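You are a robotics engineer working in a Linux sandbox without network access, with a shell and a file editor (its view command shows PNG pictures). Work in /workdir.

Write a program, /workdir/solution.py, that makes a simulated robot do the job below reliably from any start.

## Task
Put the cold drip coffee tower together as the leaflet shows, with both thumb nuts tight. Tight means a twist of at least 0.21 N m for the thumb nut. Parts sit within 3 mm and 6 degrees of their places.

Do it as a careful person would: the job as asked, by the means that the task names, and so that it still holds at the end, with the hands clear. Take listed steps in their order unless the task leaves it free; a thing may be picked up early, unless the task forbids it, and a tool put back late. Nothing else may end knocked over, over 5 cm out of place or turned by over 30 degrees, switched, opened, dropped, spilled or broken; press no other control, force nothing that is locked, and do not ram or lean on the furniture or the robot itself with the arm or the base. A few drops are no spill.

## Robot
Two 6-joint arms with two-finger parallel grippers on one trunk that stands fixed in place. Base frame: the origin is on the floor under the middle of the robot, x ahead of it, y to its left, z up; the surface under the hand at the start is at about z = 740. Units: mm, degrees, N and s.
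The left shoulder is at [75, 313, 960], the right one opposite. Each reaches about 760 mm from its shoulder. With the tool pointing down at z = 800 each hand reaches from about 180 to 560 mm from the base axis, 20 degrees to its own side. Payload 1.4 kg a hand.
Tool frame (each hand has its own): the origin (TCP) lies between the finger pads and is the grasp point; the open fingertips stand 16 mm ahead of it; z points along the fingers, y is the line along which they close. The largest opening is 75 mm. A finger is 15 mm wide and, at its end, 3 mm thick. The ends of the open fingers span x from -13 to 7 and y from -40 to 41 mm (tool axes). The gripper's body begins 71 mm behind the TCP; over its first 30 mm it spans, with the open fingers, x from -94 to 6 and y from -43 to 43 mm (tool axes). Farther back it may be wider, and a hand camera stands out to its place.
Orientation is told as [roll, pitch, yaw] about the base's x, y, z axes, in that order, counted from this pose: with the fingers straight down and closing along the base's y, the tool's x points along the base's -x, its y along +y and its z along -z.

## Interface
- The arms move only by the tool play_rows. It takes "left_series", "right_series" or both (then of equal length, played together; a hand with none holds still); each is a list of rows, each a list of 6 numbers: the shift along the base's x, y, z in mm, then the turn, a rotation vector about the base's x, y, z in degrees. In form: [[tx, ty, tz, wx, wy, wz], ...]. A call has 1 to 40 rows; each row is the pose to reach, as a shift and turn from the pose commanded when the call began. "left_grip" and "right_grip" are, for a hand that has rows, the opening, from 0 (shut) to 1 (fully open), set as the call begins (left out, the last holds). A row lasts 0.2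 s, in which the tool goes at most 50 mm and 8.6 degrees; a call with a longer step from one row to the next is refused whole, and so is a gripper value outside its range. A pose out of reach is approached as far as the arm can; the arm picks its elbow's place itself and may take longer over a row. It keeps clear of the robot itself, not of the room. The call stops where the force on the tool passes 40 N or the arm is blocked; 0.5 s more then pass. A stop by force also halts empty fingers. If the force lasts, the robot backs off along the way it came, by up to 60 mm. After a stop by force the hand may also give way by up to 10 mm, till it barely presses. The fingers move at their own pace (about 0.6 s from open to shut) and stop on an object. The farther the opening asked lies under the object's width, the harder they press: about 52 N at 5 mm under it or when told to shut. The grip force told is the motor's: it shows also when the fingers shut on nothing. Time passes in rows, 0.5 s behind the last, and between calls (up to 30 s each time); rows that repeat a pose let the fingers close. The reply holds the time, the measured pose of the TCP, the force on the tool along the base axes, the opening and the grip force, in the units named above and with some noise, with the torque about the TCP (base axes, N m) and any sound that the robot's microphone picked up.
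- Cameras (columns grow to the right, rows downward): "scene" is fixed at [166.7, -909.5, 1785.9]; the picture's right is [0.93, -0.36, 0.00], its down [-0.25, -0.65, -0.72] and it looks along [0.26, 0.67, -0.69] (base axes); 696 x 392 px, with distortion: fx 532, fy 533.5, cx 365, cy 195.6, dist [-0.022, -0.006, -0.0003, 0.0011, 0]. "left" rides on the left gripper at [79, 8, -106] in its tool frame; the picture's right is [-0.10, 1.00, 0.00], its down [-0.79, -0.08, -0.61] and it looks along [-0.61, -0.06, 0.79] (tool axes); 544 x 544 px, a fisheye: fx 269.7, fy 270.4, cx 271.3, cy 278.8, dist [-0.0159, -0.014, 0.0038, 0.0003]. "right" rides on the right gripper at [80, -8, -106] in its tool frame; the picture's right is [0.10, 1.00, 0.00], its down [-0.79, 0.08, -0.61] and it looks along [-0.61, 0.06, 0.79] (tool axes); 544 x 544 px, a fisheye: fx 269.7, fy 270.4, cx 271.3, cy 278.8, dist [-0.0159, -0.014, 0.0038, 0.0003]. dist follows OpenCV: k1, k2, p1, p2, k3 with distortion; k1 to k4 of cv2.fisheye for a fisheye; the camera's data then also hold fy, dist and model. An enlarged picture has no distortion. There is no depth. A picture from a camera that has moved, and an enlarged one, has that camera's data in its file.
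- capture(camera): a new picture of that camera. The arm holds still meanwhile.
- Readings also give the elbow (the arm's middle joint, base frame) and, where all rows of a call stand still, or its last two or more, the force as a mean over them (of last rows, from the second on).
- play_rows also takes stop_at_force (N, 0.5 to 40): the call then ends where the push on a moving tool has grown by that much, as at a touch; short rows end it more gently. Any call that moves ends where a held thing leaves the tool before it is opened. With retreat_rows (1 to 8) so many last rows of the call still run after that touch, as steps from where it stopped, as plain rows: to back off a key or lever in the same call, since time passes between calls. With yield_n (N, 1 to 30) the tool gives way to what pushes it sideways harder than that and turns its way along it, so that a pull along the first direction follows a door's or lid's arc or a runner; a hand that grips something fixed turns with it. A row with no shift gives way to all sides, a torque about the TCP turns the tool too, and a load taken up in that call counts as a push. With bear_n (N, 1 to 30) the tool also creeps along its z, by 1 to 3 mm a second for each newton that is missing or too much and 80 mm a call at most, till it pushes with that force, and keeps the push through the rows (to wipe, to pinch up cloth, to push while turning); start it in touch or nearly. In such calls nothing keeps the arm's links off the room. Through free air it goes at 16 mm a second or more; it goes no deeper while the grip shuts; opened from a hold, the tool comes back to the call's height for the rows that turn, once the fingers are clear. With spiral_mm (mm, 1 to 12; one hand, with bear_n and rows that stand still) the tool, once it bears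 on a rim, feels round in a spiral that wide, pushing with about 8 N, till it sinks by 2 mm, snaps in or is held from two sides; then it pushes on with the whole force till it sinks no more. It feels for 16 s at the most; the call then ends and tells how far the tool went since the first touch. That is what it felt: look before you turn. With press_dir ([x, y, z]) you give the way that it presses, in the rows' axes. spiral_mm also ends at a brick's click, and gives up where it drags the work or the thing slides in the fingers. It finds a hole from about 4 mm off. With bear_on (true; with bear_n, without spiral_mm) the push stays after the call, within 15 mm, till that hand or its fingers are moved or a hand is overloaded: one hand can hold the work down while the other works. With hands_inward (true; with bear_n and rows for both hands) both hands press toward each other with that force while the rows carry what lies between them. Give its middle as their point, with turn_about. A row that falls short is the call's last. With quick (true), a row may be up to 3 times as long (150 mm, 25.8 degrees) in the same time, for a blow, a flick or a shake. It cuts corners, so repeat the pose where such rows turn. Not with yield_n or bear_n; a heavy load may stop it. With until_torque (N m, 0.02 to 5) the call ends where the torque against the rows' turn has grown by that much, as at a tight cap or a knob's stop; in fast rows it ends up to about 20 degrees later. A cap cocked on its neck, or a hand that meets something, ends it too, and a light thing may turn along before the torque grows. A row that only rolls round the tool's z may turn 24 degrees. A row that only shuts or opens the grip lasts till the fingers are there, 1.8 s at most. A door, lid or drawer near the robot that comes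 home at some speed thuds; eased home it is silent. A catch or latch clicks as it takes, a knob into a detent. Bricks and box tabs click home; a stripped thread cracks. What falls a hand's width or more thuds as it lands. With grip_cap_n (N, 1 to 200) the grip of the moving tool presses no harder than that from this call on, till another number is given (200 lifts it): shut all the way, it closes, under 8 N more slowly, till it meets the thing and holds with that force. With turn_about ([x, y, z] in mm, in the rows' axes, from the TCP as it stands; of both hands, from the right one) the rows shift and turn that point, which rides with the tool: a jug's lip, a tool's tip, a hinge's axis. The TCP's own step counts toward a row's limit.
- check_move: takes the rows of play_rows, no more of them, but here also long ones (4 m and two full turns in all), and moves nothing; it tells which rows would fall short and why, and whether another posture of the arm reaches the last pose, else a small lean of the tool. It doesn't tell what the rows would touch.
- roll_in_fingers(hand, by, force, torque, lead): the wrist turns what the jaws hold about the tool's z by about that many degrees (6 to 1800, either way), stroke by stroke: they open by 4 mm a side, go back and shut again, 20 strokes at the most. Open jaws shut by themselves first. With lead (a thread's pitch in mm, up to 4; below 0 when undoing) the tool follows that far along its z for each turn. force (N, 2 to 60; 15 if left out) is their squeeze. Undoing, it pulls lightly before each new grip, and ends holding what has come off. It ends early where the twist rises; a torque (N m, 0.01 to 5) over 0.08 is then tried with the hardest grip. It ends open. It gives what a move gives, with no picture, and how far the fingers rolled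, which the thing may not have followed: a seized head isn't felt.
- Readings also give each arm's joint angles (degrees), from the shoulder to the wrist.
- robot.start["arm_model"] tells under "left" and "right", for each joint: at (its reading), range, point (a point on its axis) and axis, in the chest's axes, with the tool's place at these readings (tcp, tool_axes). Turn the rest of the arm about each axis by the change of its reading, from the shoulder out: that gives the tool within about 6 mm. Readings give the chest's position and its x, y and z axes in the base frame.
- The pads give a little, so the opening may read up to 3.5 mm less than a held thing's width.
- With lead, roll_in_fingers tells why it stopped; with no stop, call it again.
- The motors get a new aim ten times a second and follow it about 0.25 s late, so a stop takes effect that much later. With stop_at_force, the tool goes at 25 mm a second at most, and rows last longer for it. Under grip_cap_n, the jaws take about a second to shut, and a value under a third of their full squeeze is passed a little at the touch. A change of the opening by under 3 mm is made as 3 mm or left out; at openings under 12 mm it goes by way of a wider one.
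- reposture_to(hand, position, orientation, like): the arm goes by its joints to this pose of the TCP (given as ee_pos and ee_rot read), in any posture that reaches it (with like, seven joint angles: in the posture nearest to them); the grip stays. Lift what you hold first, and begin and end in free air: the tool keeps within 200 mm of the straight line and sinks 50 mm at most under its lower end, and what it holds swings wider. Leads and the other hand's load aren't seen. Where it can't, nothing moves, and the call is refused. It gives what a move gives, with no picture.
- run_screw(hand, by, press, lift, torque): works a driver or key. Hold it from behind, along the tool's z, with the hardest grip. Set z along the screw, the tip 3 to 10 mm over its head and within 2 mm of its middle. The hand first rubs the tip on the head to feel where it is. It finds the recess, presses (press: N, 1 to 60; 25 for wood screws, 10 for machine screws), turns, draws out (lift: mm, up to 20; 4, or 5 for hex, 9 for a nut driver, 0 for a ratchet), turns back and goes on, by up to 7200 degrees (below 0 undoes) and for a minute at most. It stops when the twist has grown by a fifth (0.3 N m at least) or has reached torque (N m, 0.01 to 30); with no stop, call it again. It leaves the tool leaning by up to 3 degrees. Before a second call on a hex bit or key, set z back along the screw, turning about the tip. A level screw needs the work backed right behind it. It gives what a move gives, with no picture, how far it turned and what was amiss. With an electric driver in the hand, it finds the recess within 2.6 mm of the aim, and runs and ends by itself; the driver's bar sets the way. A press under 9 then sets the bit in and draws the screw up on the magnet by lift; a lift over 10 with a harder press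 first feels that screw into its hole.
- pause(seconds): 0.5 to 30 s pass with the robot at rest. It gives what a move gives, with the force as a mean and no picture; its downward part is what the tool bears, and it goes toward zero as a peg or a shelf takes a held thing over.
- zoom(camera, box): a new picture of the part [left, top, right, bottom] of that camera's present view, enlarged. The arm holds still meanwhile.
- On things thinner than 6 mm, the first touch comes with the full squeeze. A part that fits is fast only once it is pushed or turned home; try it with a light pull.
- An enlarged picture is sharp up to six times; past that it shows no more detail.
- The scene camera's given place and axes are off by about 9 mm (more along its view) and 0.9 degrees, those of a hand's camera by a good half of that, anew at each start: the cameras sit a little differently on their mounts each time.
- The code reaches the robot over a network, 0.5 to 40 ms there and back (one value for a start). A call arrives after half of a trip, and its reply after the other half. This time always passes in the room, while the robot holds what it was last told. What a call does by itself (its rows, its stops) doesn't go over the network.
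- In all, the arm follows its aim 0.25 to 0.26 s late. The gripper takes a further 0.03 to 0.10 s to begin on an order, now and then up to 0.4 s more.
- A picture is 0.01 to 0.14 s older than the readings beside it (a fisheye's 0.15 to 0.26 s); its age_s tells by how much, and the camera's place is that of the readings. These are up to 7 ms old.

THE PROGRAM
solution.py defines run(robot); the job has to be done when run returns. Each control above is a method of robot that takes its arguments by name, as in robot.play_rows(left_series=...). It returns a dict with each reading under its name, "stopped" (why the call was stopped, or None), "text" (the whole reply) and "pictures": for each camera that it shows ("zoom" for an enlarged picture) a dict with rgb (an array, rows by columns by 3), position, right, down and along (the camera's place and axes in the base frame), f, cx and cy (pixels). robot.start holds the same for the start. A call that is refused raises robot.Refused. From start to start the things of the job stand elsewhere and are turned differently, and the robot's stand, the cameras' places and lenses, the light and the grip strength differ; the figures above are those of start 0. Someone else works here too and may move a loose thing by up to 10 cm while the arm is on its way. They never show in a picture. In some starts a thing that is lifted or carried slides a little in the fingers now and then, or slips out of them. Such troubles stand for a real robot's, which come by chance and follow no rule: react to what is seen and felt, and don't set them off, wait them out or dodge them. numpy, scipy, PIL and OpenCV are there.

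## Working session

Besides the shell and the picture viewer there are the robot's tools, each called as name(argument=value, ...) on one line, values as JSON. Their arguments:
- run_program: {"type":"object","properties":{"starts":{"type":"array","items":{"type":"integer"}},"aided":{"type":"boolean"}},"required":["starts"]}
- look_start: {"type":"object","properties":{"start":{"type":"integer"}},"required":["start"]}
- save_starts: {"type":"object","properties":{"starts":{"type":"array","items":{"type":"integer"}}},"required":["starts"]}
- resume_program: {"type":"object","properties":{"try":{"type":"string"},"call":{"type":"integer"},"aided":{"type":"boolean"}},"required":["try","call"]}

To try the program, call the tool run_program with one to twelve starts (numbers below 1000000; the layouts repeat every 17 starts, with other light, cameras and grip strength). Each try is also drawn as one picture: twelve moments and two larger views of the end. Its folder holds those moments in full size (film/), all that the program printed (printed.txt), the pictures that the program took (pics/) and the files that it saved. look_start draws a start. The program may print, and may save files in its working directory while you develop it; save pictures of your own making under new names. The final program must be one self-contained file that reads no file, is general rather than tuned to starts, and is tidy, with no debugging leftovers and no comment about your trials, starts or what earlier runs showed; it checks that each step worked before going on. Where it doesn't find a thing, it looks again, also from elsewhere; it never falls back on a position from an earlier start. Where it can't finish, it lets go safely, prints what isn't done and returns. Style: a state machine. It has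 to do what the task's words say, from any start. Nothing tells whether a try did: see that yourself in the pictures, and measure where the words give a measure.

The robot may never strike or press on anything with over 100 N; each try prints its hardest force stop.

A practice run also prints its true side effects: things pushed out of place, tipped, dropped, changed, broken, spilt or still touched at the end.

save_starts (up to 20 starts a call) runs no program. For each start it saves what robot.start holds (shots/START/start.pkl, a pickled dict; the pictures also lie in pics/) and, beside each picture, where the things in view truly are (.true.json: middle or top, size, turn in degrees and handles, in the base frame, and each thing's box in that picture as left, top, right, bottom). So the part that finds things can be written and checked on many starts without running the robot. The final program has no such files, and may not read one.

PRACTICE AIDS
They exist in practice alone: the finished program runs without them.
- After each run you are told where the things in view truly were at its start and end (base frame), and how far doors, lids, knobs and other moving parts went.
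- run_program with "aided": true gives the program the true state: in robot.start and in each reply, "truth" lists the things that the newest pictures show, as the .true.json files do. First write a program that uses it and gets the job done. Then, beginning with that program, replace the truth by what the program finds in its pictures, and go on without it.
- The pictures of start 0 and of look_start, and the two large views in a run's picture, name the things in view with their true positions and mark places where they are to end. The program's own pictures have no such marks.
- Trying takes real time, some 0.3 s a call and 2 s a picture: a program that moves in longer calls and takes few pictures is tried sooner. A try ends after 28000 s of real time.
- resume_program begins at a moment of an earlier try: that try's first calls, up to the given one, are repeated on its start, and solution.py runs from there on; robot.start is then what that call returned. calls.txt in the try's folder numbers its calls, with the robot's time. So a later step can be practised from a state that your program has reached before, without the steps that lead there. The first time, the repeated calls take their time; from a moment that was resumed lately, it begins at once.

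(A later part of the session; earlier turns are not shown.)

```bash
cd /workdir && cat src/40_arm.py src/50_room.py
```

```text
# ----------------------------------------------------------------------------------------------
# The arms. Their joints are: yaw, shoulder, elbow, wrist pitch, wrist lean and roll.
# ----------------------------------------------------------------------------------------------

SHOULDER_OUT, UPPER_ARM, FOREARM, ELBOW_BEND, WRIST_LINK = 20.0, 264.0, 252.25, 13.755, 74.0
WRIST_TO_TOOL = np.array([44.0, 0.0, 166.33])
JOINT_LOW = np.array([-140, -80, ELBOW_BEND + 10, -86, -84, -114])
JOINT_HIGH = np.array([140, 112, 168, 87, 84, 114])
MOST_LAG = 60.0

# What may be wrong in an arm's readings, and by about how much.
OFFSET, PLAY, SAG, STAND, MOUNT = (slice(0, 6), slice(6, 12), slice(12, 15), slice(15, 18),
                                   slice(18, 24))
ERROR_SPREAD = np.array([1.2, 1.2, 1.5, 3, 1.5, 2] + [0.04] * 6 + [0.4] * 3 + [7, 7, 3]
                        + [4, 4, 4, 0.6, 0.6, 0.6])
USUAL_ERRORS = np.eye(len(ERROR_SPREAD))[PLAY.start] * -0.13


class Setback(Exception):
    """Something has not gone as planned, and the job has to take stock."""


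def hinge(angle, axis):
    """Rotation matrices about the x, y or z axis (0, 1, 2)."""
    result = np.zeros(np.shape(angle) + (3, 3))
    i, j = (axis + 1) % 3, (axis + 2) % 3
    cos, sin = np.cos(np.radians(angle)), np.sin(np.radians(angle))
    result[..., axis, axis], result[..., i, i], result[..., j, j] = 1, cos, cos
    result[..., i, j], result[..., j, i] = -sin, sin
    return result


def links(joints, stand):
    """Shoulder, elbow, forearm's end and wrist, and the axes of the last link."""
    yaw, shoulder, elbow, pitch = np.moveaxis(joints[..., :4], -1, 0)
    plane = hinge(yaw, 2)
    points = [stand + SHOULDER_OUT * plane[..., 0]]
    for length, angle in ((UPPER_ARM, shoulder), (FOREARM, shoulder + elbow - ELBOW_BEND),
                          (WRIST_LINK, shoulder + elbow + pitch)):
        axes = plane @ hinge(angle, 1)
        points.append(points[-1] + length * axes[..., 2])
    return points, axes


def tool_pose(joints, stand):
    points, axes = links(joints, stand)
    axes = axes @ hinge(joints[..., 4], 0) @ hinge(joints[..., 5], 2)
    return pose(axes, points[-1] + axes @ WRIST_TO_TOOL)


def joints_for(tool, stand):
    """The joints that give a pose. Out of reach, the elbow is straight and past its limit."""
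    wrist = apply(tool, -WRIST_TO_TOOL) - stand
    yaw = heading(wrist)
    axes = hinge(-yaw, 2) @ tool[..., :3, :3]
    slope = np.arctan2(axes[..., 0, 2], axes[..., 2, 2]) % (2 * np.pi)
    out = np.hypot(wrist[..., 0], wrist[..., 1]) - SHOULDER_OUT - WRIST_LINK * np.sin(slope)
    up = wrist[..., 2] - WRIST_LINK * np.cos(slope)
    cos = np.clip((out ** 2 + up ** 2 - UPPER_ARM ** 2 - FOREARM ** 2) / (2 * UPPER_ARM * FOREARM),
                  -1, 1)
    bend = np.arccos(cos)
    shoulder = np.arctan2(out, up) - np.arctan2(FOREARM * np.sin(bend), UPPER_ARM + FOREARM * cos)
    bend = bend + np.radians(ELBOW_BEND)
    lean = -np.arcsin(np.clip(axes[..., 1, 2], -1, 1))
    roll = np.arctan2(axes[..., 1, 0], axes[..., 1, 1])
    return np.degrees(np.stack([np.radians(yaw), shoulder, bend, slope - shoulder - bend, lean,
                                roll], -1))


def joint_room(joints):
    return np.minimum(joints - JOINT_LOW, JOINT_HIGH - joints).min(-1)


def facing(course, pitch, lean=0.0):
    """The hand's axes: from fingers down, pitched forward, leant aside and turned to a course."""
    return hinge(course, 2) @ hinge(-pitch, 1) @ hinge(lean, 0) @ np.diag([-1.0, 1.0, -1.0])


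class Arm:
    """One arm. Poses are where the tool truly is; the readings are corrected by self.errors."""

    def __init__(self, robot, name):
        self.robot, self.name, self.side = robot, name, 1 if name == "left" else -1
        self.stand = np.array([60.0, 300.0 * self.side, 960.0])
        self.errors = USUAL_ERRORS.copy()
        self.joints, self.slack = None, np.zeros(6)
        self.held = None
        self.read(robot.start)
        self.aim = self.reading
        self.mount = inverse(self.reading) @ Picture(robot.start["pictures"][name]).told

    def note(self, reading):
        """Keeps a reading of the tool's pose, and which way each joint took up its play last."""
        joints = joints_for(reading, self.stand)
        if self.joints is not None:
            self.slack = np.clip(self.slack + (joints - self.joints) / 0.15, -1, 1)
        self.reading, self.joints = reading, joints

    def read(self, reply):
        roll, pitch, yaw = reply[self.name + "_ee_rot"]
        self.note(pose(facing(yaw, -pitch, roll), reply[self.name + "_ee_pos"]))
        self.opening = reply[self.name + "_opening"]
        self.force = np.array(reply[self.name + "_force"])
        self.stopped = reply.get("stopped") or f"{self.name} hand out of reach" in reply["text"]
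        return reply

    def joint_errors(self, joints, slack, errors):
        points, _ = links(joints, np.zeros(3))
        levers = np.stack([norm((points[3] - p)[..., :2]) for p in points[:3]], -1)
        sag = errors[..., SAG] * (levers / [300, 250, 74] - 1)
        return errors[..., OFFSET] + errors[..., PLAY] * slack + sag @ np.eye(6)[1:4]

    def true_pose(self, joints, slack=0.0, errors=None):
        errors = self.errors if errors is None else errors
        return tool_pose(joints + self.joint_errors(joints, slack, errors),
                         self.stand + errors[..., STAND])

    def true_mount(self, errors=None):
        return nudged(self.mount, (self.errors if errors is None else errors)[..., MOUNT])

    def solve(self, tool, slack=0.0):
        """The joint readings at which the tool truly has this pose."""
        joints = joints_for(tool, self.stand + self.errors[STAND])
        return joints - self.joint_errors(joints, slack, self.errors)

    @property
    def tool(self):
        return self.true_pose(self.joints, self.slack)

    @property
    def lag(self):
        """How far the command lies beyond the tool: the soft joints' answer to a load or a touch."""
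        return difference(self.aim, self.reading)

    def play(self, aims, opening=None, **options):
        """Commands these poses, one a row. Tells whether the call ran to its end."""
        if opening is not None:
            options[self.name + "_grip"] = float(np.clip(opening / FULL_OPENING, 0, 1))
        for first in range(0, len(aims), 40):
            rows = difference(aims[first:first + 40], self.aim).round(3)
            self.read(self.robot.play_rows(**{self.name + "_series": rows.tolist()}, **options))
            self.aim = self.reading if self.stopped else nudged(self.aim, rows[-1])
            if self.stopped:
                return False
            if norm(self.lag[:3]) > MOST_LAG:
                raise Setback(f"the {self.name} hand is held back")
        return True

    def follow(self, path, pace=1.0, lag=None, **options):
        """Goes through a dense run of joint readings, keeping the lag or changing it to lag."""
        path = np.vstack([self.joints, path])
        poses = tool_pose(path, self.stand)
        lags = np.hstack([np.tile(self.lag[:3], (len(path), 1)),
                          poses[:, :3, :3] @ (self.lag[3:] @ self.reading[:3, :3])])
        if lag is not None:
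            lags += np.linspace(0, 1, len(path))[:, None] * (lag - lags)
        poses = nudged(poses, lags)
        steps = difference(poses[1:], poses[:-1])
        cost = np.max([norm(steps[:, :3]) / 42, norm(steps[:, 3:]) / 7.5,
                       np.abs(np.diff(path, axis=0)).max(1) / 9], 0)
        done = np.r_[0, np.cumsum(cost + 1e-6)] / pace
        count = int(done[-1] + 3) if done[-1] > 0.5 else 1
        speed = np.minimum(np.minimum(np.arange(count) + 1, count - np.arange(count)), 3)
        times = np.r_[np.cumsum(speed), speed.sum()] * done[-1] / speed.sum()
        at = np.interp(times, done, np.arange(len(path)))
        before = np.minimum(at.astype(int), len(path) - 2)
        return self.play(nudged(poses[before], steps[before] * (at - before)[:, None]), **options)

    def line(self, goal, start=None):
        """The joint readings along a straight way."""
        start = self.tool if start is None else start
        step = difference(goal, start)
        count = int(max(norm(step[:3]) / 8, norm(step[3:]) / 3)) + 1
        poses = blend(start, goal, np.arange(1, count + 1) / count)
        moved = self.solve(poses) - self.solve(start)
        return self.solve(poses, np.clip(self.slack + moved / 0.15, -1, 1))

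    def slide(self, goal, pace=0.5, **options):
        return self.follow(self.line(goal), pace, **options)

    def settle(self, goal, tolerance=0.8, tries=4):
        """Makes up for what the soft joints leave of a move; height counts less."""
        for _ in range(tries):
            miss = difference(goal, self.tool)
            if norm(miss * [1, 1, 0.3, 1, 1, 1]) < tolerance:
                break
            self.slide(goal)

    def grip(self, opening, **options):
        self.play(np.array([self.aim] * 2), opening, **options)


class Calibration:
    """Learns the arms' errors from sightings of the tower's base and of the own fingers."""

    def __init__(self, arms):
        self.arms, self.sightings, self.stations = arms, [], []

    def new_station(self, base):
        """The base has come to stand somewhere else."""
        self.stations.append(np.r_[base[:2, 3], heading(base[:3, 0])])

    def base(self):
        return self.on_table(self.stations[-1])

    @staticmethod
    def on_table(station):
        return pose(hinge(station[..., 2], 2), station * [1, 1, 0] + UP * TABLE)

    def add(self, view, shape, fit):
        axes = np.kron(np.eye(2), view.camera[:3, :3])
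        noise = axes.T @ np.linalg.inv(fit.firmness + 1e-3 * np.eye(6)) @ axes * 4
        noise += np.diag(np.square([0.4, 0.4, 0.6, 0.15, 0.15, 0.15] if shape is BASE
                                   else [0.15, 0.15, 0.7, 3, 3, 1]))
        self.sightings.append((view.arm, view.joints, view.slack, shape.middle,
                               len(self.stations) - 1 if shape is BASE else None,
                               view.to_camera @ fit.pose, np.linalg.inv(np.linalg.cholesky(noise))))
        self.solve()
        view.locate()

    def solve(self):
        size = len(ERROR_SPREAD)
        state = np.concatenate([arm.errors for arm in self.arms] + self.stations)
        usual = np.r_[USUAL_ERRORS, USUAL_ERRORS, state[2 * size:]]
        known = 1 / np.r_[ERROR_SPREAD, ERROR_SPREAD, [100.0] * (3 * len(self.stations))] ** 2
        for round_ in range(5):
            trials = state + np.vstack([np.zeros(len(state)), 0.01 * np.eye(len(state))])
            firmness, pull = np.diag(known), known * (usual - state)
            for arm, joints, slack, middle, station, seen, whiten in self.sightings:
                errors = trials[:, self.arms.index(arm) * size:][:, :size]
                expected = inverse(arm.true_mount(errors))
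                if station is not None:
                    base = self.on_table(trials[:, 2 * size + 3 * station:][:, :3])
                    expected = expected @ inverse(arm.true_pose(joints, slack, errors)) @ base
                miss = difference(expected, seen, middle) @ whiten.T
                effect = (miss[1:] - miss[0]) / 0.01
                weight = 1 / (1 + miss[0] @ miss[0] / 25) if round_ else 1.0
                firmness += weight * effect @ effect.T
                pull -= weight * effect @ miss[0]
            state = state + np.linalg.solve(firmness, pull)
        for i, arm in enumerate(self.arms):
            arm.errors = state[i * size:][:size]
        self.stations = list(state[2 * size:].reshape(-1, 3))
# ----------------------------------------------------------------------------------------------
# What stands where, and ways for the arms that keep clear of it.
# ----------------------------------------------------------------------------------------------

LINK_RADIUS = 42.0
STAND_FRONT, STAND_TOP, STAND_BOTTOM = 152.0, 892.0, 825.0


class Thing:
    def __init__(self, shape, place):
        self.shape, self.pose = shape, place
        self.in_hand = None
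        self.fitted = False

    @property
    def middle(self):
        return apply(self.pose, self.shape.middle)

    @property
    def tilt(self):
        return angle_between(self.pose[:3, 2], UP)


def segment_distance(points, start, end):
    """From each of the points to each of the segments: an array of segments by points."""
    way, length = unit(end - start), norm(end - start)[:, None]
    along = way @ points.T - dot(way, start)[:, None]
    square = dot(points, points) - 2 * start @ points.T + dot(start, start)[:, None]
    past = along - np.clip(along, 0, length)
    return np.sqrt(np.maximum(square - along ** 2 + past ** 2, 0))


class Room:
    def __init__(self, arms):
        self.arms, self.things, self.boards = arms, [], []
        self.random = np.random.default_rng(0)

    def other(self, arm):
        return self.arms[arm is self.arms[0]]

    def standing(self, skip=()):
        return [thing for thing in self.things if thing.in_hand is None and thing not in skip]

    def floor(self, points, margin=3.0):
        """The height of the table or of a board under each point."""
        height = np.full(points.shape[:-1], TABLE)
        for board in self.boards:
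            own = (points - board[:3, 3]) @ board[:3, :3]
            on = np.all(np.abs(own[..., :2]) < BOARD.boxes[0][1][:2] + margin, -1)
            height[on] = TABLE + BOARD_THICKNESS
        return height

    def free_table(self, skip):
        """For each point of the map, how far the bare table is free around it."""
        points = grid(MAP_X, MAP_Y, [TABLE])
        free = (self.floor(points, 0) == TABLE).reshape(len(MAP_X), len(MAP_Y)).astype(np.uint8)
        for thing in self.standing(skip):
            cells = (apply(thing.pose, thing.shape.skin)[:, 1::-1] - [MAP_Y[0], MAP_X[0]]) / MAP_STEP
            cv2.fillConvexPoly(free, cv2.convexHull(cells.round().astype(np.int32)), 0)
        outside, inside = (cv2.distanceTransform(m, cv2.DIST_L2, 3) for m in (free, 1 - free))
        return (outside - inside).ravel() * MAP_STEP

    def tip_height(self, tool, grip):
        """How far the fingertips stay above the table and the boards while they shut."""
        tips = apply(tool, grid([-5, 6], spaced(-grip.opening / 2 - 3, grip.opening / 2 + 3, 12),
                                [FINGER_TIP]))
        return (tips[:, 2] - self.floor(tips)).min()


def bones(arm, joints):
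    points, axes = links(joints + arm.errors[OFFSET], arm.stand + arm.errors[STAND])
    return [*zip(points, points[1:]), (points[3], points[3] + 70 * axes[..., 0])]


class Space:
    """The room as one arm meets it, with its fingers so far open and with what it holds."""

    WEIGHTS = np.array([8, 8, 6, 4, 3, 2.0])

    def __init__(self, room, arm, opening, skip=()):
        self.room, self.arm, self.load = room, arm, arm.held
        self.corners, planes = np.vstack(hand_pieces(round(opening))), hand_planes(round(opening))
        self.planes, self.firsts = np.vstack(planes), np.cumsum([0] + [len(p) for p in planes[:-1]])
        self.corners = self.corners[self.corners[:, 2] < 0] if skip else self.corners
        if self.load:
            self.corners = np.vstack([self.corners,
                                      apply(self.load.in_hand, self.load.shape.skin[::3])])
        other = room.other(arm)
        thin = [apply(thing.pose, thing.shape.skin) for thing in room.standing(skip)]
        thin.append(apply(other.tool, np.vstack(hand_pieces(round(other.opening)))))
        if other.held:
            thin.append(apply(other.tool @ other.held.in_hand, other.held.shape.skin))
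        thick = [np.linspace(*ends, 8) for ends in bones(other, other.joints)]
        thick.append(apply(other.tool, np.linspace([-44, 0, -166], [-44, 0, -60], 4)))
        self.points = np.vstack(thin + thick)
        self.radii = LINK_RADIUS * (np.arange(len(self.points)) >= sum(map(len, thin)))

    def gaps(self, joints):
        """For each row of joints, how near arm, hand and load come to anything (40 at most)."""
        tools, points, radii = self.arm.true_pose(joints), self.points, self.radii
        corners = apply(tools, self.corners)
        x, z = corners[..., 0], corners[..., 2]
        from_stand = np.maximum(x - STAND_FRONT, np.maximum(z - STAND_TOP, STAND_BOTTOM - z))
        gaps = np.minimum(np.minimum(z - self.room.floor(corners), from_stand).min(1), 40.0)
        for start, end in bones(self.arm, joints):
            away = segment_distance(points[::3], start, end) - radii[::3] - LINK_RADIUS
            gaps = np.minimum(gaps, away.min(1))
        for i, tool in enumerate(tools):
            near = norm(points - apply(tool, [-10, 0, -70])) < (235 if self.load else 190) + radii
            if gaps[i] > -5 and near.any():
                own = apply(inverse(tool), points[near])
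                away = np.maximum.reduceat(self.planes[:, :3] @ own.T + self.planes[:, 3:],
                                           self.firsts).min(0)
                if self.load:
                    in_load = apply(inverse(self.load.in_hand), own)
                    away = np.minimum(away, self.load.shape.distance(in_load))
                gaps[i] = min(gaps[i], (away - radii[near]).min())
        return gaps

    def length(self, a, b):
        return norm((a - b) * self.WEIGHTS)

    def leg(self, a, b):
        return np.linspace(a, b, int(self.length(a, b) / 12) + 2)[1:]

    def stops_near(self, joints, round_):
        """Places to try on the way: at first up and back from here, later anywhere nearby."""
        random, tool = self.room.random, self.arm.true_pose(joints)
        if round_ == 0:
            stops = self.arm.solve(np.array([raised(drawn_back(tool, back), up) for back, up in
                                             grid([0, 25, 60], [0, 30, 80, 150, 230])[1:]]))
        else:
            stops = joints + random.normal(0, 1, (12, 6)) * random.uniform(15, 130) / self.WEIGHTS
        return stops[(joint_room(stops) > min(10, joint_room(joints))) & (stops[:, 2] > min(55, joints[2]))]

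    def route(self, goal):
        """A dense run of joint readings from the arm's place to the goal, or None."""
        for margin, rounds in ((16, 5), (10, 10), (5, 30)):
            path = self.search(goal, margin, rounds)
            if path is not None:
                return path
        return None

    def search(self, goal, margin, rounds):
        """Grows two trees of free legs, one from each end, till a free leg joins them."""
        ends = np.array([self.arm.joints, goal])
        at_ends = self.gaps(ends)

        def clear(rows):
            wanted = np.min([gap - 1.5 + 0.06 * self.length(rows, end)
                             for gap, end in zip(at_ends, ends)], 0)
            return self.gaps(rows) >= np.minimum(wanted, margin)

        def free(a, b):
            return all(clear(self.leg(a, b)[::-step]).all() for step in (12, 4, 1))

        def shortened(way):
            if len(way) == 1:
                return []
            reach = next(i for i in range(len(way) - 1, 0, -1) if i == 1 or free(way[0], way[i]))
            return [self.leg(way[0], way[reach])] + shortened(way[reach:])

        if free(*ends):
            return self.leg(*ends)
        trees, tried = ([[ends[0]]], [[ends[1]]]), set()
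        for round_ in range(rounds):
            for tree in trees:
                way = tree[self.room.random.integers(len(tree))]
                stops = self.stops_near(way[-1], round_)
                tree += [way + [stop] for stop in stops if free(way[-1], stop)]
            wholes = {(i, j): np.array(a + b[::-1]) for i, a in enumerate(trees[0])
                      for j, b in enumerate(trees[1]) if (i, j) not in tried}
            for i, j in sorted(wholes, key=lambda k: self.length(wholes[k][1:], wholes[k][:-1]).sum())[:30]:
                tried.add((i, j))
                if free(trees[0][i][-1], trees[1][j][-1]):
                    return np.vstack(shortened(wholes[i, j]))
        return None
```

```bash
cd /workdir && cat src/55_grips.py src/60_eyes.py src/70_hands.py src/75_base.py
```

```text
# ----------------------------------------------------------------------------------------------
# Grips, and choosing one that suits both the place where a thing is and where it is to go.
# ----------------------------------------------------------------------------------------------

Grip = namedtuple("Grip", "pose width opening depth cost")
Plan = namedtuple("Plan", "cost arm grip take put goal")
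Goal = namedtuple("Goal", "pose lift")


def grip_at(shape, point, course, pitch, width, cost, ahead=10.0, spare=22.0):
    """A grip with the shape's point between the pads, so far ahead of the tool's origin.

    Its depth is how far the hand has to draw back for the fingers to be clear of the thing.
    """
    tool = pose(facing(course, pitch), point) @ shift(0, 0, -ahead)
    x, y, z = apply(inverse(tool), shape.skin).T
    between = (x > -25) & (x < 10) & (np.abs(y) < width / 2 + 1)
    return Grip(tool, width, min(width + spare, FULL_OPENING), FINGER_TIP - z[between].min() + 6,
                cost)


def grips_across(shape, height, width, pitches, best, ahead=10.0):
    return [grip_at(shape, UP * height, 0, pitch, width, abs(pitch - best) / 30, ahead)
            for pitch in pitches]


GRIPS = {
    SLEEVE: grips_across(SLEEVE, 68, 20, range(0, 81, 8), 56, 3),
    CARAFE: grips_across(CARAFE, 46, 56, range(0, 71, 10), 30, 5),
    CUP: grips_across(CUP, 41, 52, range(-20, 141, 10), 35, 5),
    TANK: grips_across(TANK, 56, 56, range(-20, 141, 10), 45, 5),
    SIEVE: grips_across(SIEVE, 42, 14, range(0, 61, 10), 30, 9),
    LID: grips_across(LID, 24, 18, range(0, 71, 10), 45),
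    NUT: grips_across(NUT, 10, 28, range(0, 166, 15), 15),
    SHELF: [grip_at(SHELF, [-43, 0, 8], 0, pitch, 56, abs(pitch - 6) / 10) for pitch in (0, 6, 12)],
}


def turns_of(shape):
    """The turns that leave a shape as it is."""
    return spin(np.arange(0, 360, 10 if shape.round else 180))


def strain(joints):
    """Grows as the joints come near the ends of their ranges."""
    room = np.minimum(joints - JOINT_LOW, JOINT_HIGH - joints)
    crooked = ((joints[..., 4] / 70) ** 2 + (joints[..., 5] / 130) ** 2
               + (np.maximum(85 - joints[..., 2], 0) / 30) ** 2)
    return np.where(room.min(-1) > 1, (6 / (room.clip(0) + 3)).sum(-1) + crooked, np.inf)


class Planner:
    def __init__(self, room):
        self.room = room

    def way_to(self, arm, thing, grip, goal):
        """The cheapest pose of the hand for a grip on the thing at a place, and its cost."""
        room, tools = self.room, goal.pose @ turns_of(thing.shape) @ grip.pose
        ways = np.stack([drawn_back(tools, grip.depth * share) for share in (0, 0.5, 1)]
                        + [raised(tools, goal.lift * share) for share in (0.33, 0.66, 1)], 1)
        joints = arm.solve(ways)
        costs = strain(joints).max(1)
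        if costs.min() == np.inf:
            return np.inf, None
        opened, shut = (Space(room, arm, width, [thing]) for width in (grip.opening, grip.width))
        best = np.inf, None
        for i in np.argsort(costs):
            if costs[i] + 1 >= best[0]:
                break
            gap = min(opened.gaps(joints[i, :3]).min(), shut.gaps(joints[i, 3:]).min(),
                      3 * room.tip_height(tools[i], grip) + 4, 12)
            if gap > 2 and costs[i] + 12 / gap < best[0]:
                best = costs[i] + 12 / gap, tools[i]
        return best

    def plan(self, thing, goals, grips, arms):
        """The best way to bring the thing to one of the goals in one grip, or None."""
        best = None
        for arm in arms:
            for grip in sorted(grips, key=lambda grip: grip.cost):
                if best and grip.cost + 3 > best.cost:
                    break
                taking, take = self.way_to(arm, thing, grip, Goal(thing.pose, 40))
                for goal in goals if take is not None else []:
                    putting, put = self.way_to(arm, thing, grip, goal)
                    cost = (grip.cost + taking + putting
                            + norm(goal.pose[:3, 3] - thing.middle) / 400
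                            + max(0, -arm.side * thing.middle[1]) / 100)
                    if put is not None and (best is None or cost < best.cost):
                        best = Plan(cost, arm, grip, take, put, goal)
        return best
# ----------------------------------------------------------------------------------------------
# Looking: keeps the room's things and the arms' errors up to date.
# ----------------------------------------------------------------------------------------------

class Eyes:
    def __init__(self, room):
        self.room, self.calibration = room, Calibration(room.arms)
        self.base, self.frame = None, BASE

    def others(self, thing):
        """Shapes and poses of all that may stand in front of the thing."""
        held = [(arm.held, arm.tool @ arm.held.in_hand) for arm in self.room.arms if arm.held]
        standing = [(other, other.pose) for other in self.room.standing()
                    if not (thing is self.base and other.fitted and other.shape in (SLEEVE, SHELF))]
        return [(other.shape, place) for other, place in standing + held if other is not thing]

    def sight_fingers(self, view):
        shape = finger_shape(view.opening)
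        for side in (1, -1):
            view.enlarge(apply(view.tool, shape.skin[shape.skin[:, 1] * side > 0]), 16)
        steps = grid(spaced(-9, 9, 1), spaced(-9, 9, 1), spaced(-8, 8, 2)) @ view.camera[:3, :3].T
        places, support = view.match(shape, view.tool, np.hstack([steps, 0 * steps]), 0.7)
        fit = view.fit(shape, places[support.argmax()], (2.5, 1.5, 1, 0.7), view.tool,
                       [8, 8, 8, 0.3, 0.3, 0.3])
        log('fingers', view.arm.name, fit.quality, difference(fit.pose, view.tool))
        if fit.quality > 0.6:
            self.calibration.add(view, shape, fit)
        return fit.quality > 0.6

    def search_base(self, view):
        """The base's fit in a view, with nothing known of its place."""
        finder, fits = Finder(view, table_white(view), self.room.floor, []), []
        leans = grid([0], [0], [0], spaced(-6, 6, 0.6), spaced(-6, 6, 0.6), [0])
        for seeds in finder.patches(BASE, None):
            for guess in finder.guesses(BASE, seeds, resting_ways(BASE, False)):
                fit = view.fit(BASE, guess, (16, 10, 6), guess, [40, 40, 15, 2.5, 2.5, 10])
                places, support = view.match(BASE, fit.pose, leans, 1.0, UP * PLATE)
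                fits.append(view.fit(BASE, places[support.argmax()], (6, 4, 3, 2)))
        best = max(fits, key=lambda fit: finder.merit(BASE, fit), default=None)
        log('search base', view.arm.name, best and finder.merit(BASE, best))
        if best is None or finder.merit(BASE, best) < GOOD_FIT:
            return None
        self.enlarge_base(view, best.pose)
        return view.fit(BASE, best.pose, (3, 2, 1.2, 1))

    @staticmethod
    def enlarge_base(view, place):
        view.enlarge(apply(place, BASE.skin[BASE.skin[:, 2] < PLATE + 8]))
        for x in (-ROD_X, ROD_X):
            view.enlarge(apply(place, [[x, 0, ROD_TOP + 6], [x, 0, ROD_TOP - 70]]), 14)

    def learn_from_base(self, view, fit, moved):
        calibration = self.calibration
        if moved:
            calibration.new_station(fit.pose)
        if angle_between(fit.pose[:3, 0], calibration.base()[:3, 0]) > 90:
            fit = fit._replace(pose=fit.pose @ spin(180))
        calibration.add(view, BASE, fit)
        if self.base is None:
            self.base = Thing(BASE, calibration.base())
            self.room.things.append(self.base)
        self.base.pose = calibration.base()
        log('base', view.arm.name, fit.quality, fit.in_sight, calibration.stations[-1],
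            difference(view.camera @ calibration.sightings[-1][5], self.base.pose, UP * ROD_TOP))

    def refit(self, view, thing, expected, doubt, lean):
        """Fits a thing that is within about doubt mm and lean degrees of where it is expected."""
        shape, view.in_front = self.frame if thing is self.base else thing.shape, self.others(thing)
        spread = [doubt, doubt, doubt, lean, lean, max(lean, doubt / 2)]
        starts = [expected]
        if doubt > 2:
            sight = turn_onto(UP, unit(apply(expected, shape.middle) - view.eye))
            steps = grid(*[spaced(-doubt, doubt, 1.6)] * 2, spaced(-doubt, doubt, 5), [0], [0],
                         [0] if shape.round else np.linspace(-1, 1, 5) * doubt * 40 / shape.radius)
            steps[:, :3] = steps[:, :3] @ sight.T
            places, support = view.match(shape, expected, steps, 1.0)
            starts += distinct(shape, places[np.argsort(-support)[:60]], 3.5, 4)
            fits = [view.fit(shape, start, (4, 2.5, 1.5), expected, spread) for start in starts]
            starts = distinct(shape, [fit.pose for fit in sorted(fits, key=lambda f: -f.quality)], 1, 3)
        if thing is self.base:
            self.enlarge_base(view, starts[0])
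        else:
            view.enlarge(apply(starts[0], shape.skin), 8)
        fits = [view.fit(shape, start, (2.5, 1.5, 1, 0.7), expected, spread) for start in starts]
        return max(fits, key=lambda fit: fit.quality)
# ----------------------------------------------------------------------------------------------
# Handling: taking a thing, lining it up over its place, and letting it down.
# ----------------------------------------------------------------------------------------------

def nearest_turn(shape, place, like):
    """The same place for the shape, turned about its axis to lie as near to `like` as can be."""
    own = place[:3, :3].T @ like[:3, :3]
    angle = np.degrees(np.arctan2(own[1, 0] - own[0, 1], own[0, 0] + own[1, 1]))
    return place @ spin(angle if shape.round else 180 * round(angle / 180))


def pushing(depth):
    """The lag with which the hand bears down lightly."""
    return np.array([0, 0, -depth, 0, 0, 0.0])


class Hands:
    def __init__(self, room, eyes):
        self.room, self.eyes = room, eyes

    def go(self, arm, tool, opening=None):
        for _ in range(2):
            path = Space(self.room, arm, opening or arm.opening).route(arm.solve(tool))
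            if path is None:
                raise Setback("no free way")
            if arm.follow(path, opening=opening):
                return
        raise Setback("stopped on the way")

    def park(self, arm):
        tool = pose(facing(0, 20), [370, 330 * arm.side, 1020])
        if norm(difference(tool, arm.tool)) > 20:
            self.go(arm, tool, FULL_OPENING)

    def take(self, thing, plan):
        arm, grip, shape = plan.arm, plan.grip, thing.shape
        self.park(self.room.other(arm))
        self.go(arm, raised(drawn_back(plan.take, grip.depth + 10), 15), grip.opening)
        fit = self.eyes.refit(View(arm), thing, thing.pose, 12, 4)
        log('take', shape.name, arm.name, 'pitch', angle_between(grip.pose[:3, 2], -UP), fit.quality, fit.in_sight,
            difference(fit.pose, thing.pose, shape.middle), arm.solve(plan.take))
        take = nearest_turn(shape, fit.pose, thing.pose) @ inverse(thing.pose) @ plan.take
        thing.pose = nearest_turn(shape, fit.pose, thing.pose)
        arm.settle(drawn_back(take, grip.depth), 2.5)
        arm.slide(take, 0.3)
        arm.settle(take, 1.2)
        arm.aim = arm.reading
        before = arm.tool
        arm.grip(0)
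        log('gripped', arm.opening, difference(take, before), difference(arm.tool, before))
        if not -4.5 < arm.opening - grip.width < 2:
            raise Setback("missed")
        thing.in_hand, arm.held = inverse(arm.tool) @ thing.pose, thing
        arm.slide(raised(arm.tool, 45), 0.3)
        self.look_at_held(View(arm), 4, 5)

    def look_at_held(self, view, doubt, lean):
        arm = view.arm
        thing = arm.held
        fit = self.eyes.refit(view, thing, view.tool @ thing.in_hand, doubt, lean)
        log('held', fit.quality, fit.in_sight, difference(fit.pose, view.tool @ thing.in_hand), 'lag', arm.lag, arm.opening)
        thing.in_hand = inverse(view.tool) @ fit.pose
        return fit

    def tool_for(self, arm, place):
        """The pose of the hand that brings what it holds to the place."""
        thing = arm.held
        return nearest_turn(thing.shape, place, arm.tool @ thing.in_hand) @ inverse(thing.in_hand)

    def let_go(self, arm, grip):
        thing = arm.held
        arm.grip(grip.opening)
        thing.pose, thing.in_hand, arm.held = arm.tool @ thing.in_hand, None, None
        arm.slide(drawn_back(arm.tool, grip.depth), 0.4, lag=pushing(0))

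    def line_up(self, arm, support, offset, height):
        """Holds the thing so high over its place, which is given in the support's axes."""
        for round_ in range(4):
            view = View(arm)
            self.look_at_held(view, 1.5, 1.5)
            fit = self.eyes.refit(view, support, support.pose, 6 if round_ == 0 else 1.5, 0.4)
            log('support', fit.quality, fit.in_sight, difference(fit.pose, support.pose, offset + UP * height))
            support.pose = fit.pose
            place = fit.pose @ shift(offset)
            miss = difference(self.tool_for(arm, place @ shift(UP * height)), arm.tool, arm.held.in_hand[:3, 3])
            log('line up', miss)
            if norm(miss[:2]) < 0.6 and norm(miss[3:]) < 1 and abs(miss[2]) < 3:
                break
            self.hold_at(arm, place @ shift(UP * height))
        return place

    def hold_at(self, arm, place):
        """Brings the underside of the held thing to the place, as exactly as the arm can."""
        for _ in range(5):
            tool = self.tool_for(arm, place)
            miss = difference(tool, arm.tool, arm.held.in_hand[:3, 3])
            log('  hold', miss)
            if norm(miss * [1, 1, 0.15, 0.4, 0.4, 0.6]) < 0.55:
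                break
            arm.slide(tool, 0.3)

    def height_over(self, arm, place):
        return apply(inverse(place), apply(arm.tool, arm.held.in_hand[:3, 3]))

    @staticmethod
    def stir(arm, radius):
        """Goes twice round a small circle, so that what rests on a rim finds the hole."""
        count = np.arange(1, 19)
        size = radius * np.minimum(np.minimum(count, 18 - count) / 4, 1)
        arm.play(shift(circle(8)[count % 8] * size[:, None]) @ arm.aim)

    def lower(self, arm, place, entry):
        carry = arm.lag

        def down_to(height, steer):
            lag = np.r_[arm.lag[:2], carry[2], arm.lag[3:]] if steer else carry
            arm.slide(self.tool_for(arm, place @ shift(UP * height)), 0.2, lag=lag)
            log('down', height - entry, self.height_over(arm, place) - UP * entry, arm.lag - carry, arm.force)
            return self.height_over(arm, place)[2]

        for height in (3, 0, -4, -10):
            reached = down_to(entry + height, True)
        for radius in (2.5, 4, 6):
            if reached > entry - 5:
                self.stir(arm, radius)
                reached = self.height_over(arm, place)[2]
                log('stirred', radius, self.height_over(arm, place) - UP * entry, arm.lag - carry)
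        if reached > entry - 3:
            raise Setback("on the rim")
        for height in spaced(0, max(entry - 10, 0), 50)[-2::-1]:
            down_to(height, False)
        arm.slide(self.tool_for(arm, place), 0.2, lag=pushing(3))
        log('seated', self.height_over(arm, place), arm.lag, arm.force)
# ----------------------------------------------------------------------------------------------
# Sliding the base to where both arms can work on the top of the tower.
# ----------------------------------------------------------------------------------------------

WORK_PLACE = np.array([320.0, 0.0, 90.0])
WORK_LEEWAY = np.array([18.0, 22.0, 9.0])
TRAIL = 132.0
PULL_HEIGHT, PULL_OPENING = 85.0, 36.0


def off_work_place(stations):
    """How far the base is from the work place; up to 1 is near enough."""
    off = stations - WORK_PLACE
    off[..., 2] = wrapped(off[..., 2], 180)
    return norm(off / WORK_LEEWAY)


def dragged(stations, rod, ends, count=12):
    """Where the base passes while one of its rods is pulled straight to the given places.

    A point near the other rod trails behind. Also tells how much of the way is a push.
    """
    way = hinge(stations[..., 2], 2)[..., :2, 0] * rod
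    start = stations[..., :2] + ROD_X * way
    step, passed, pushed = (ends - start) / count, [], 0.0
    for i in range(1, count + 1):
        pushed = pushed + np.maximum(-dot(step, way), 0)
        way = unit(way * TRAIL + step)
        passed.append(np.concatenate([start + i * step - ROD_X * way,
                                      heading(way * rod)[..., None]], -1))
    return np.stack(passed, -2), pushed


class BaseMover:
    def __init__(self, room, hands):
        self.room, self.hands = room, hands

    def pulls(self, base):
        """Pulls, as a rod and the stations passed, in the order of how well a second one ends."""
        room = self.room
        free = room.free_table([base]).reshape(len(MAP_X), len(MAP_Y))
        rim = np.array([p for p in grid(spaced(-100, 100, 25), spaced(-55, 55, 28), [0])
                        if abs(p[0]) == 100 or abs(p[1]) == 55])

        def cost(passed, pushed):
            cells = (apply(Calibration.on_table(passed[..., 1::2, :]), rim)[..., :2]
                     - [MAP_X[0], MAP_Y[0]]) / MAP_STEP
            i, j = np.moveaxis(np.clip(cells, 0, np.array(free.shape) - 1).astype(int), -1, 0)
            return np.maximum(14 - free[i, j].min(-1), 0).sum(-1) / 25 + pushed / 60

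        here = np.r_[base.pose[:2, 3], heading(base.pose[:3, 0])]
        firsts = grid(spaced(260, 420, 16), spaced(-150, 150, 17))
        seconds = np.vstack([grid([-16, 0, 16], [-30, -10, 10, 30]) + WORK_PLACE[:2] + [0, y]
                             for y in (-ROD_X, ROD_X)])
        found = []
        for rod in (1, -1):
            passed, pushed = dragged(here, rod, firsts)
            then, pushed_then = dragged(passed[:, None, -1], -rod, seconds)
            rest = (cost(then, pushed_then) + off_work_place(then[..., -1, :])).min(1) + 0.7
            total = cost(passed, pushed) + np.minimum(rest, off_work_place(passed[:, -1]))
            found += [(value, rod, np.vstack([here, way])) for value, way in zip(total, passed)]
        return [pull[1:] for pull in sorted(found, key=lambda pull: pull[0])]

    def hand_way(self, arm, base, rod, stations):
        """The cost and the poses of a hand that leads the rod through these stations."""
        places, here = Calibration.on_table(stations), base.pose
        points = apply(places, [ROD_X * rod, 0, PULL_HEIGHT])
        course = heading(points - arm.stand)
        best = np.inf, None
        for first, last in grid(*[[0, -20, 20, -40, 40]] * 2):
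            tools = pose(facing(course + np.linspace(first, last, len(course)), 70), points)
            tools = drawn_back(tools, 3)
            joints = arm.solve(np.vstack([drawn_back(tools[[0, -1]], 26), tools[::2]]))
            cost = strain(joints).max()
            for row, place in zip(joints, np.vstack([places[[0, -1]], places[::2]])):
                if cost < best[0]:
                    base.pose = place
                    gap = Space(self.room, arm, PULL_OPENING).gaps(row[None])[0]
                    cost = max(cost, strain(joints).max() + 12 / min(gap, 10) if gap > 4 else np.inf)
            if cost < best[0]:
                best = cost, tools
        base.pose = here
        return best

    def pull(self, base):
        """Makes one pull toward the work place."""
        for rod, stations in self.pulls(base)[:40]:
            (cost, tools), arm = min(((self.hand_way(arm, base, rod, stations), arm)
                                      for arm in self.room.arms), key=lambda pair: pair[0][0])
            if tools is not None:
                break
        else:
            raise Setback("no way to slide the base")
        log('pull', arm.name, rod, cost, stations[0], stations[-1])
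        hands, planned = self.hands, base.pose
        hands.park(self.room.other(arm))
        hands.go(arm, drawn_back(tools[0], 30), PULL_OPENING)
        fit = hands.eyes.refit(View(arm), base, base.pose, 6, 0.6)
        error = difference(fit.pose, planned, [ROD_X * rod, 0, PULL_HEIGHT])
        log('near', fit.quality, fit.in_sight, error)
        take = shift(*error[:2], 0) @ tools[0]
        arm.settle(drawn_back(take, 26), 3)
        arm.slide(take, 0.3)
        arm.aim = arm.reading
        arm.grip(0, grip_cap_n=25)
        log('gripped', arm.opening, difference(arm.tool, take))
        arm.follow(arm.solve(tools[1:]), 0.25)
        log('pulled', difference(arm.tool, tools[-1]), arm.force)
        arm.slide(nudged(arm.tool, difference(tools[-1], arm.tool) * [1, 1, 0, 0, 0, 0]), 0.2)
        log('pulled', difference(arm.tool, tools[-1]), arm.force, arm.opening)
        arm.slide(arm.tool, 0.3, lag=pushing(0))
        arm.grip(PULL_OPENING, grip_cap_n=200)
        base.pose = shift(*difference(arm.tool, tools[-1])[:2], 0) @ Calibration.on_table(stations[-1])
        log('expected', base.pose[:2, 3], heading(base.pose[:3, 0]))
        arm.slide(drawn_back(arm.tool, 26), 0.4)
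        arm.slide(raised(arm.tool, 160), 0.7)
        hands.park(arm)
```

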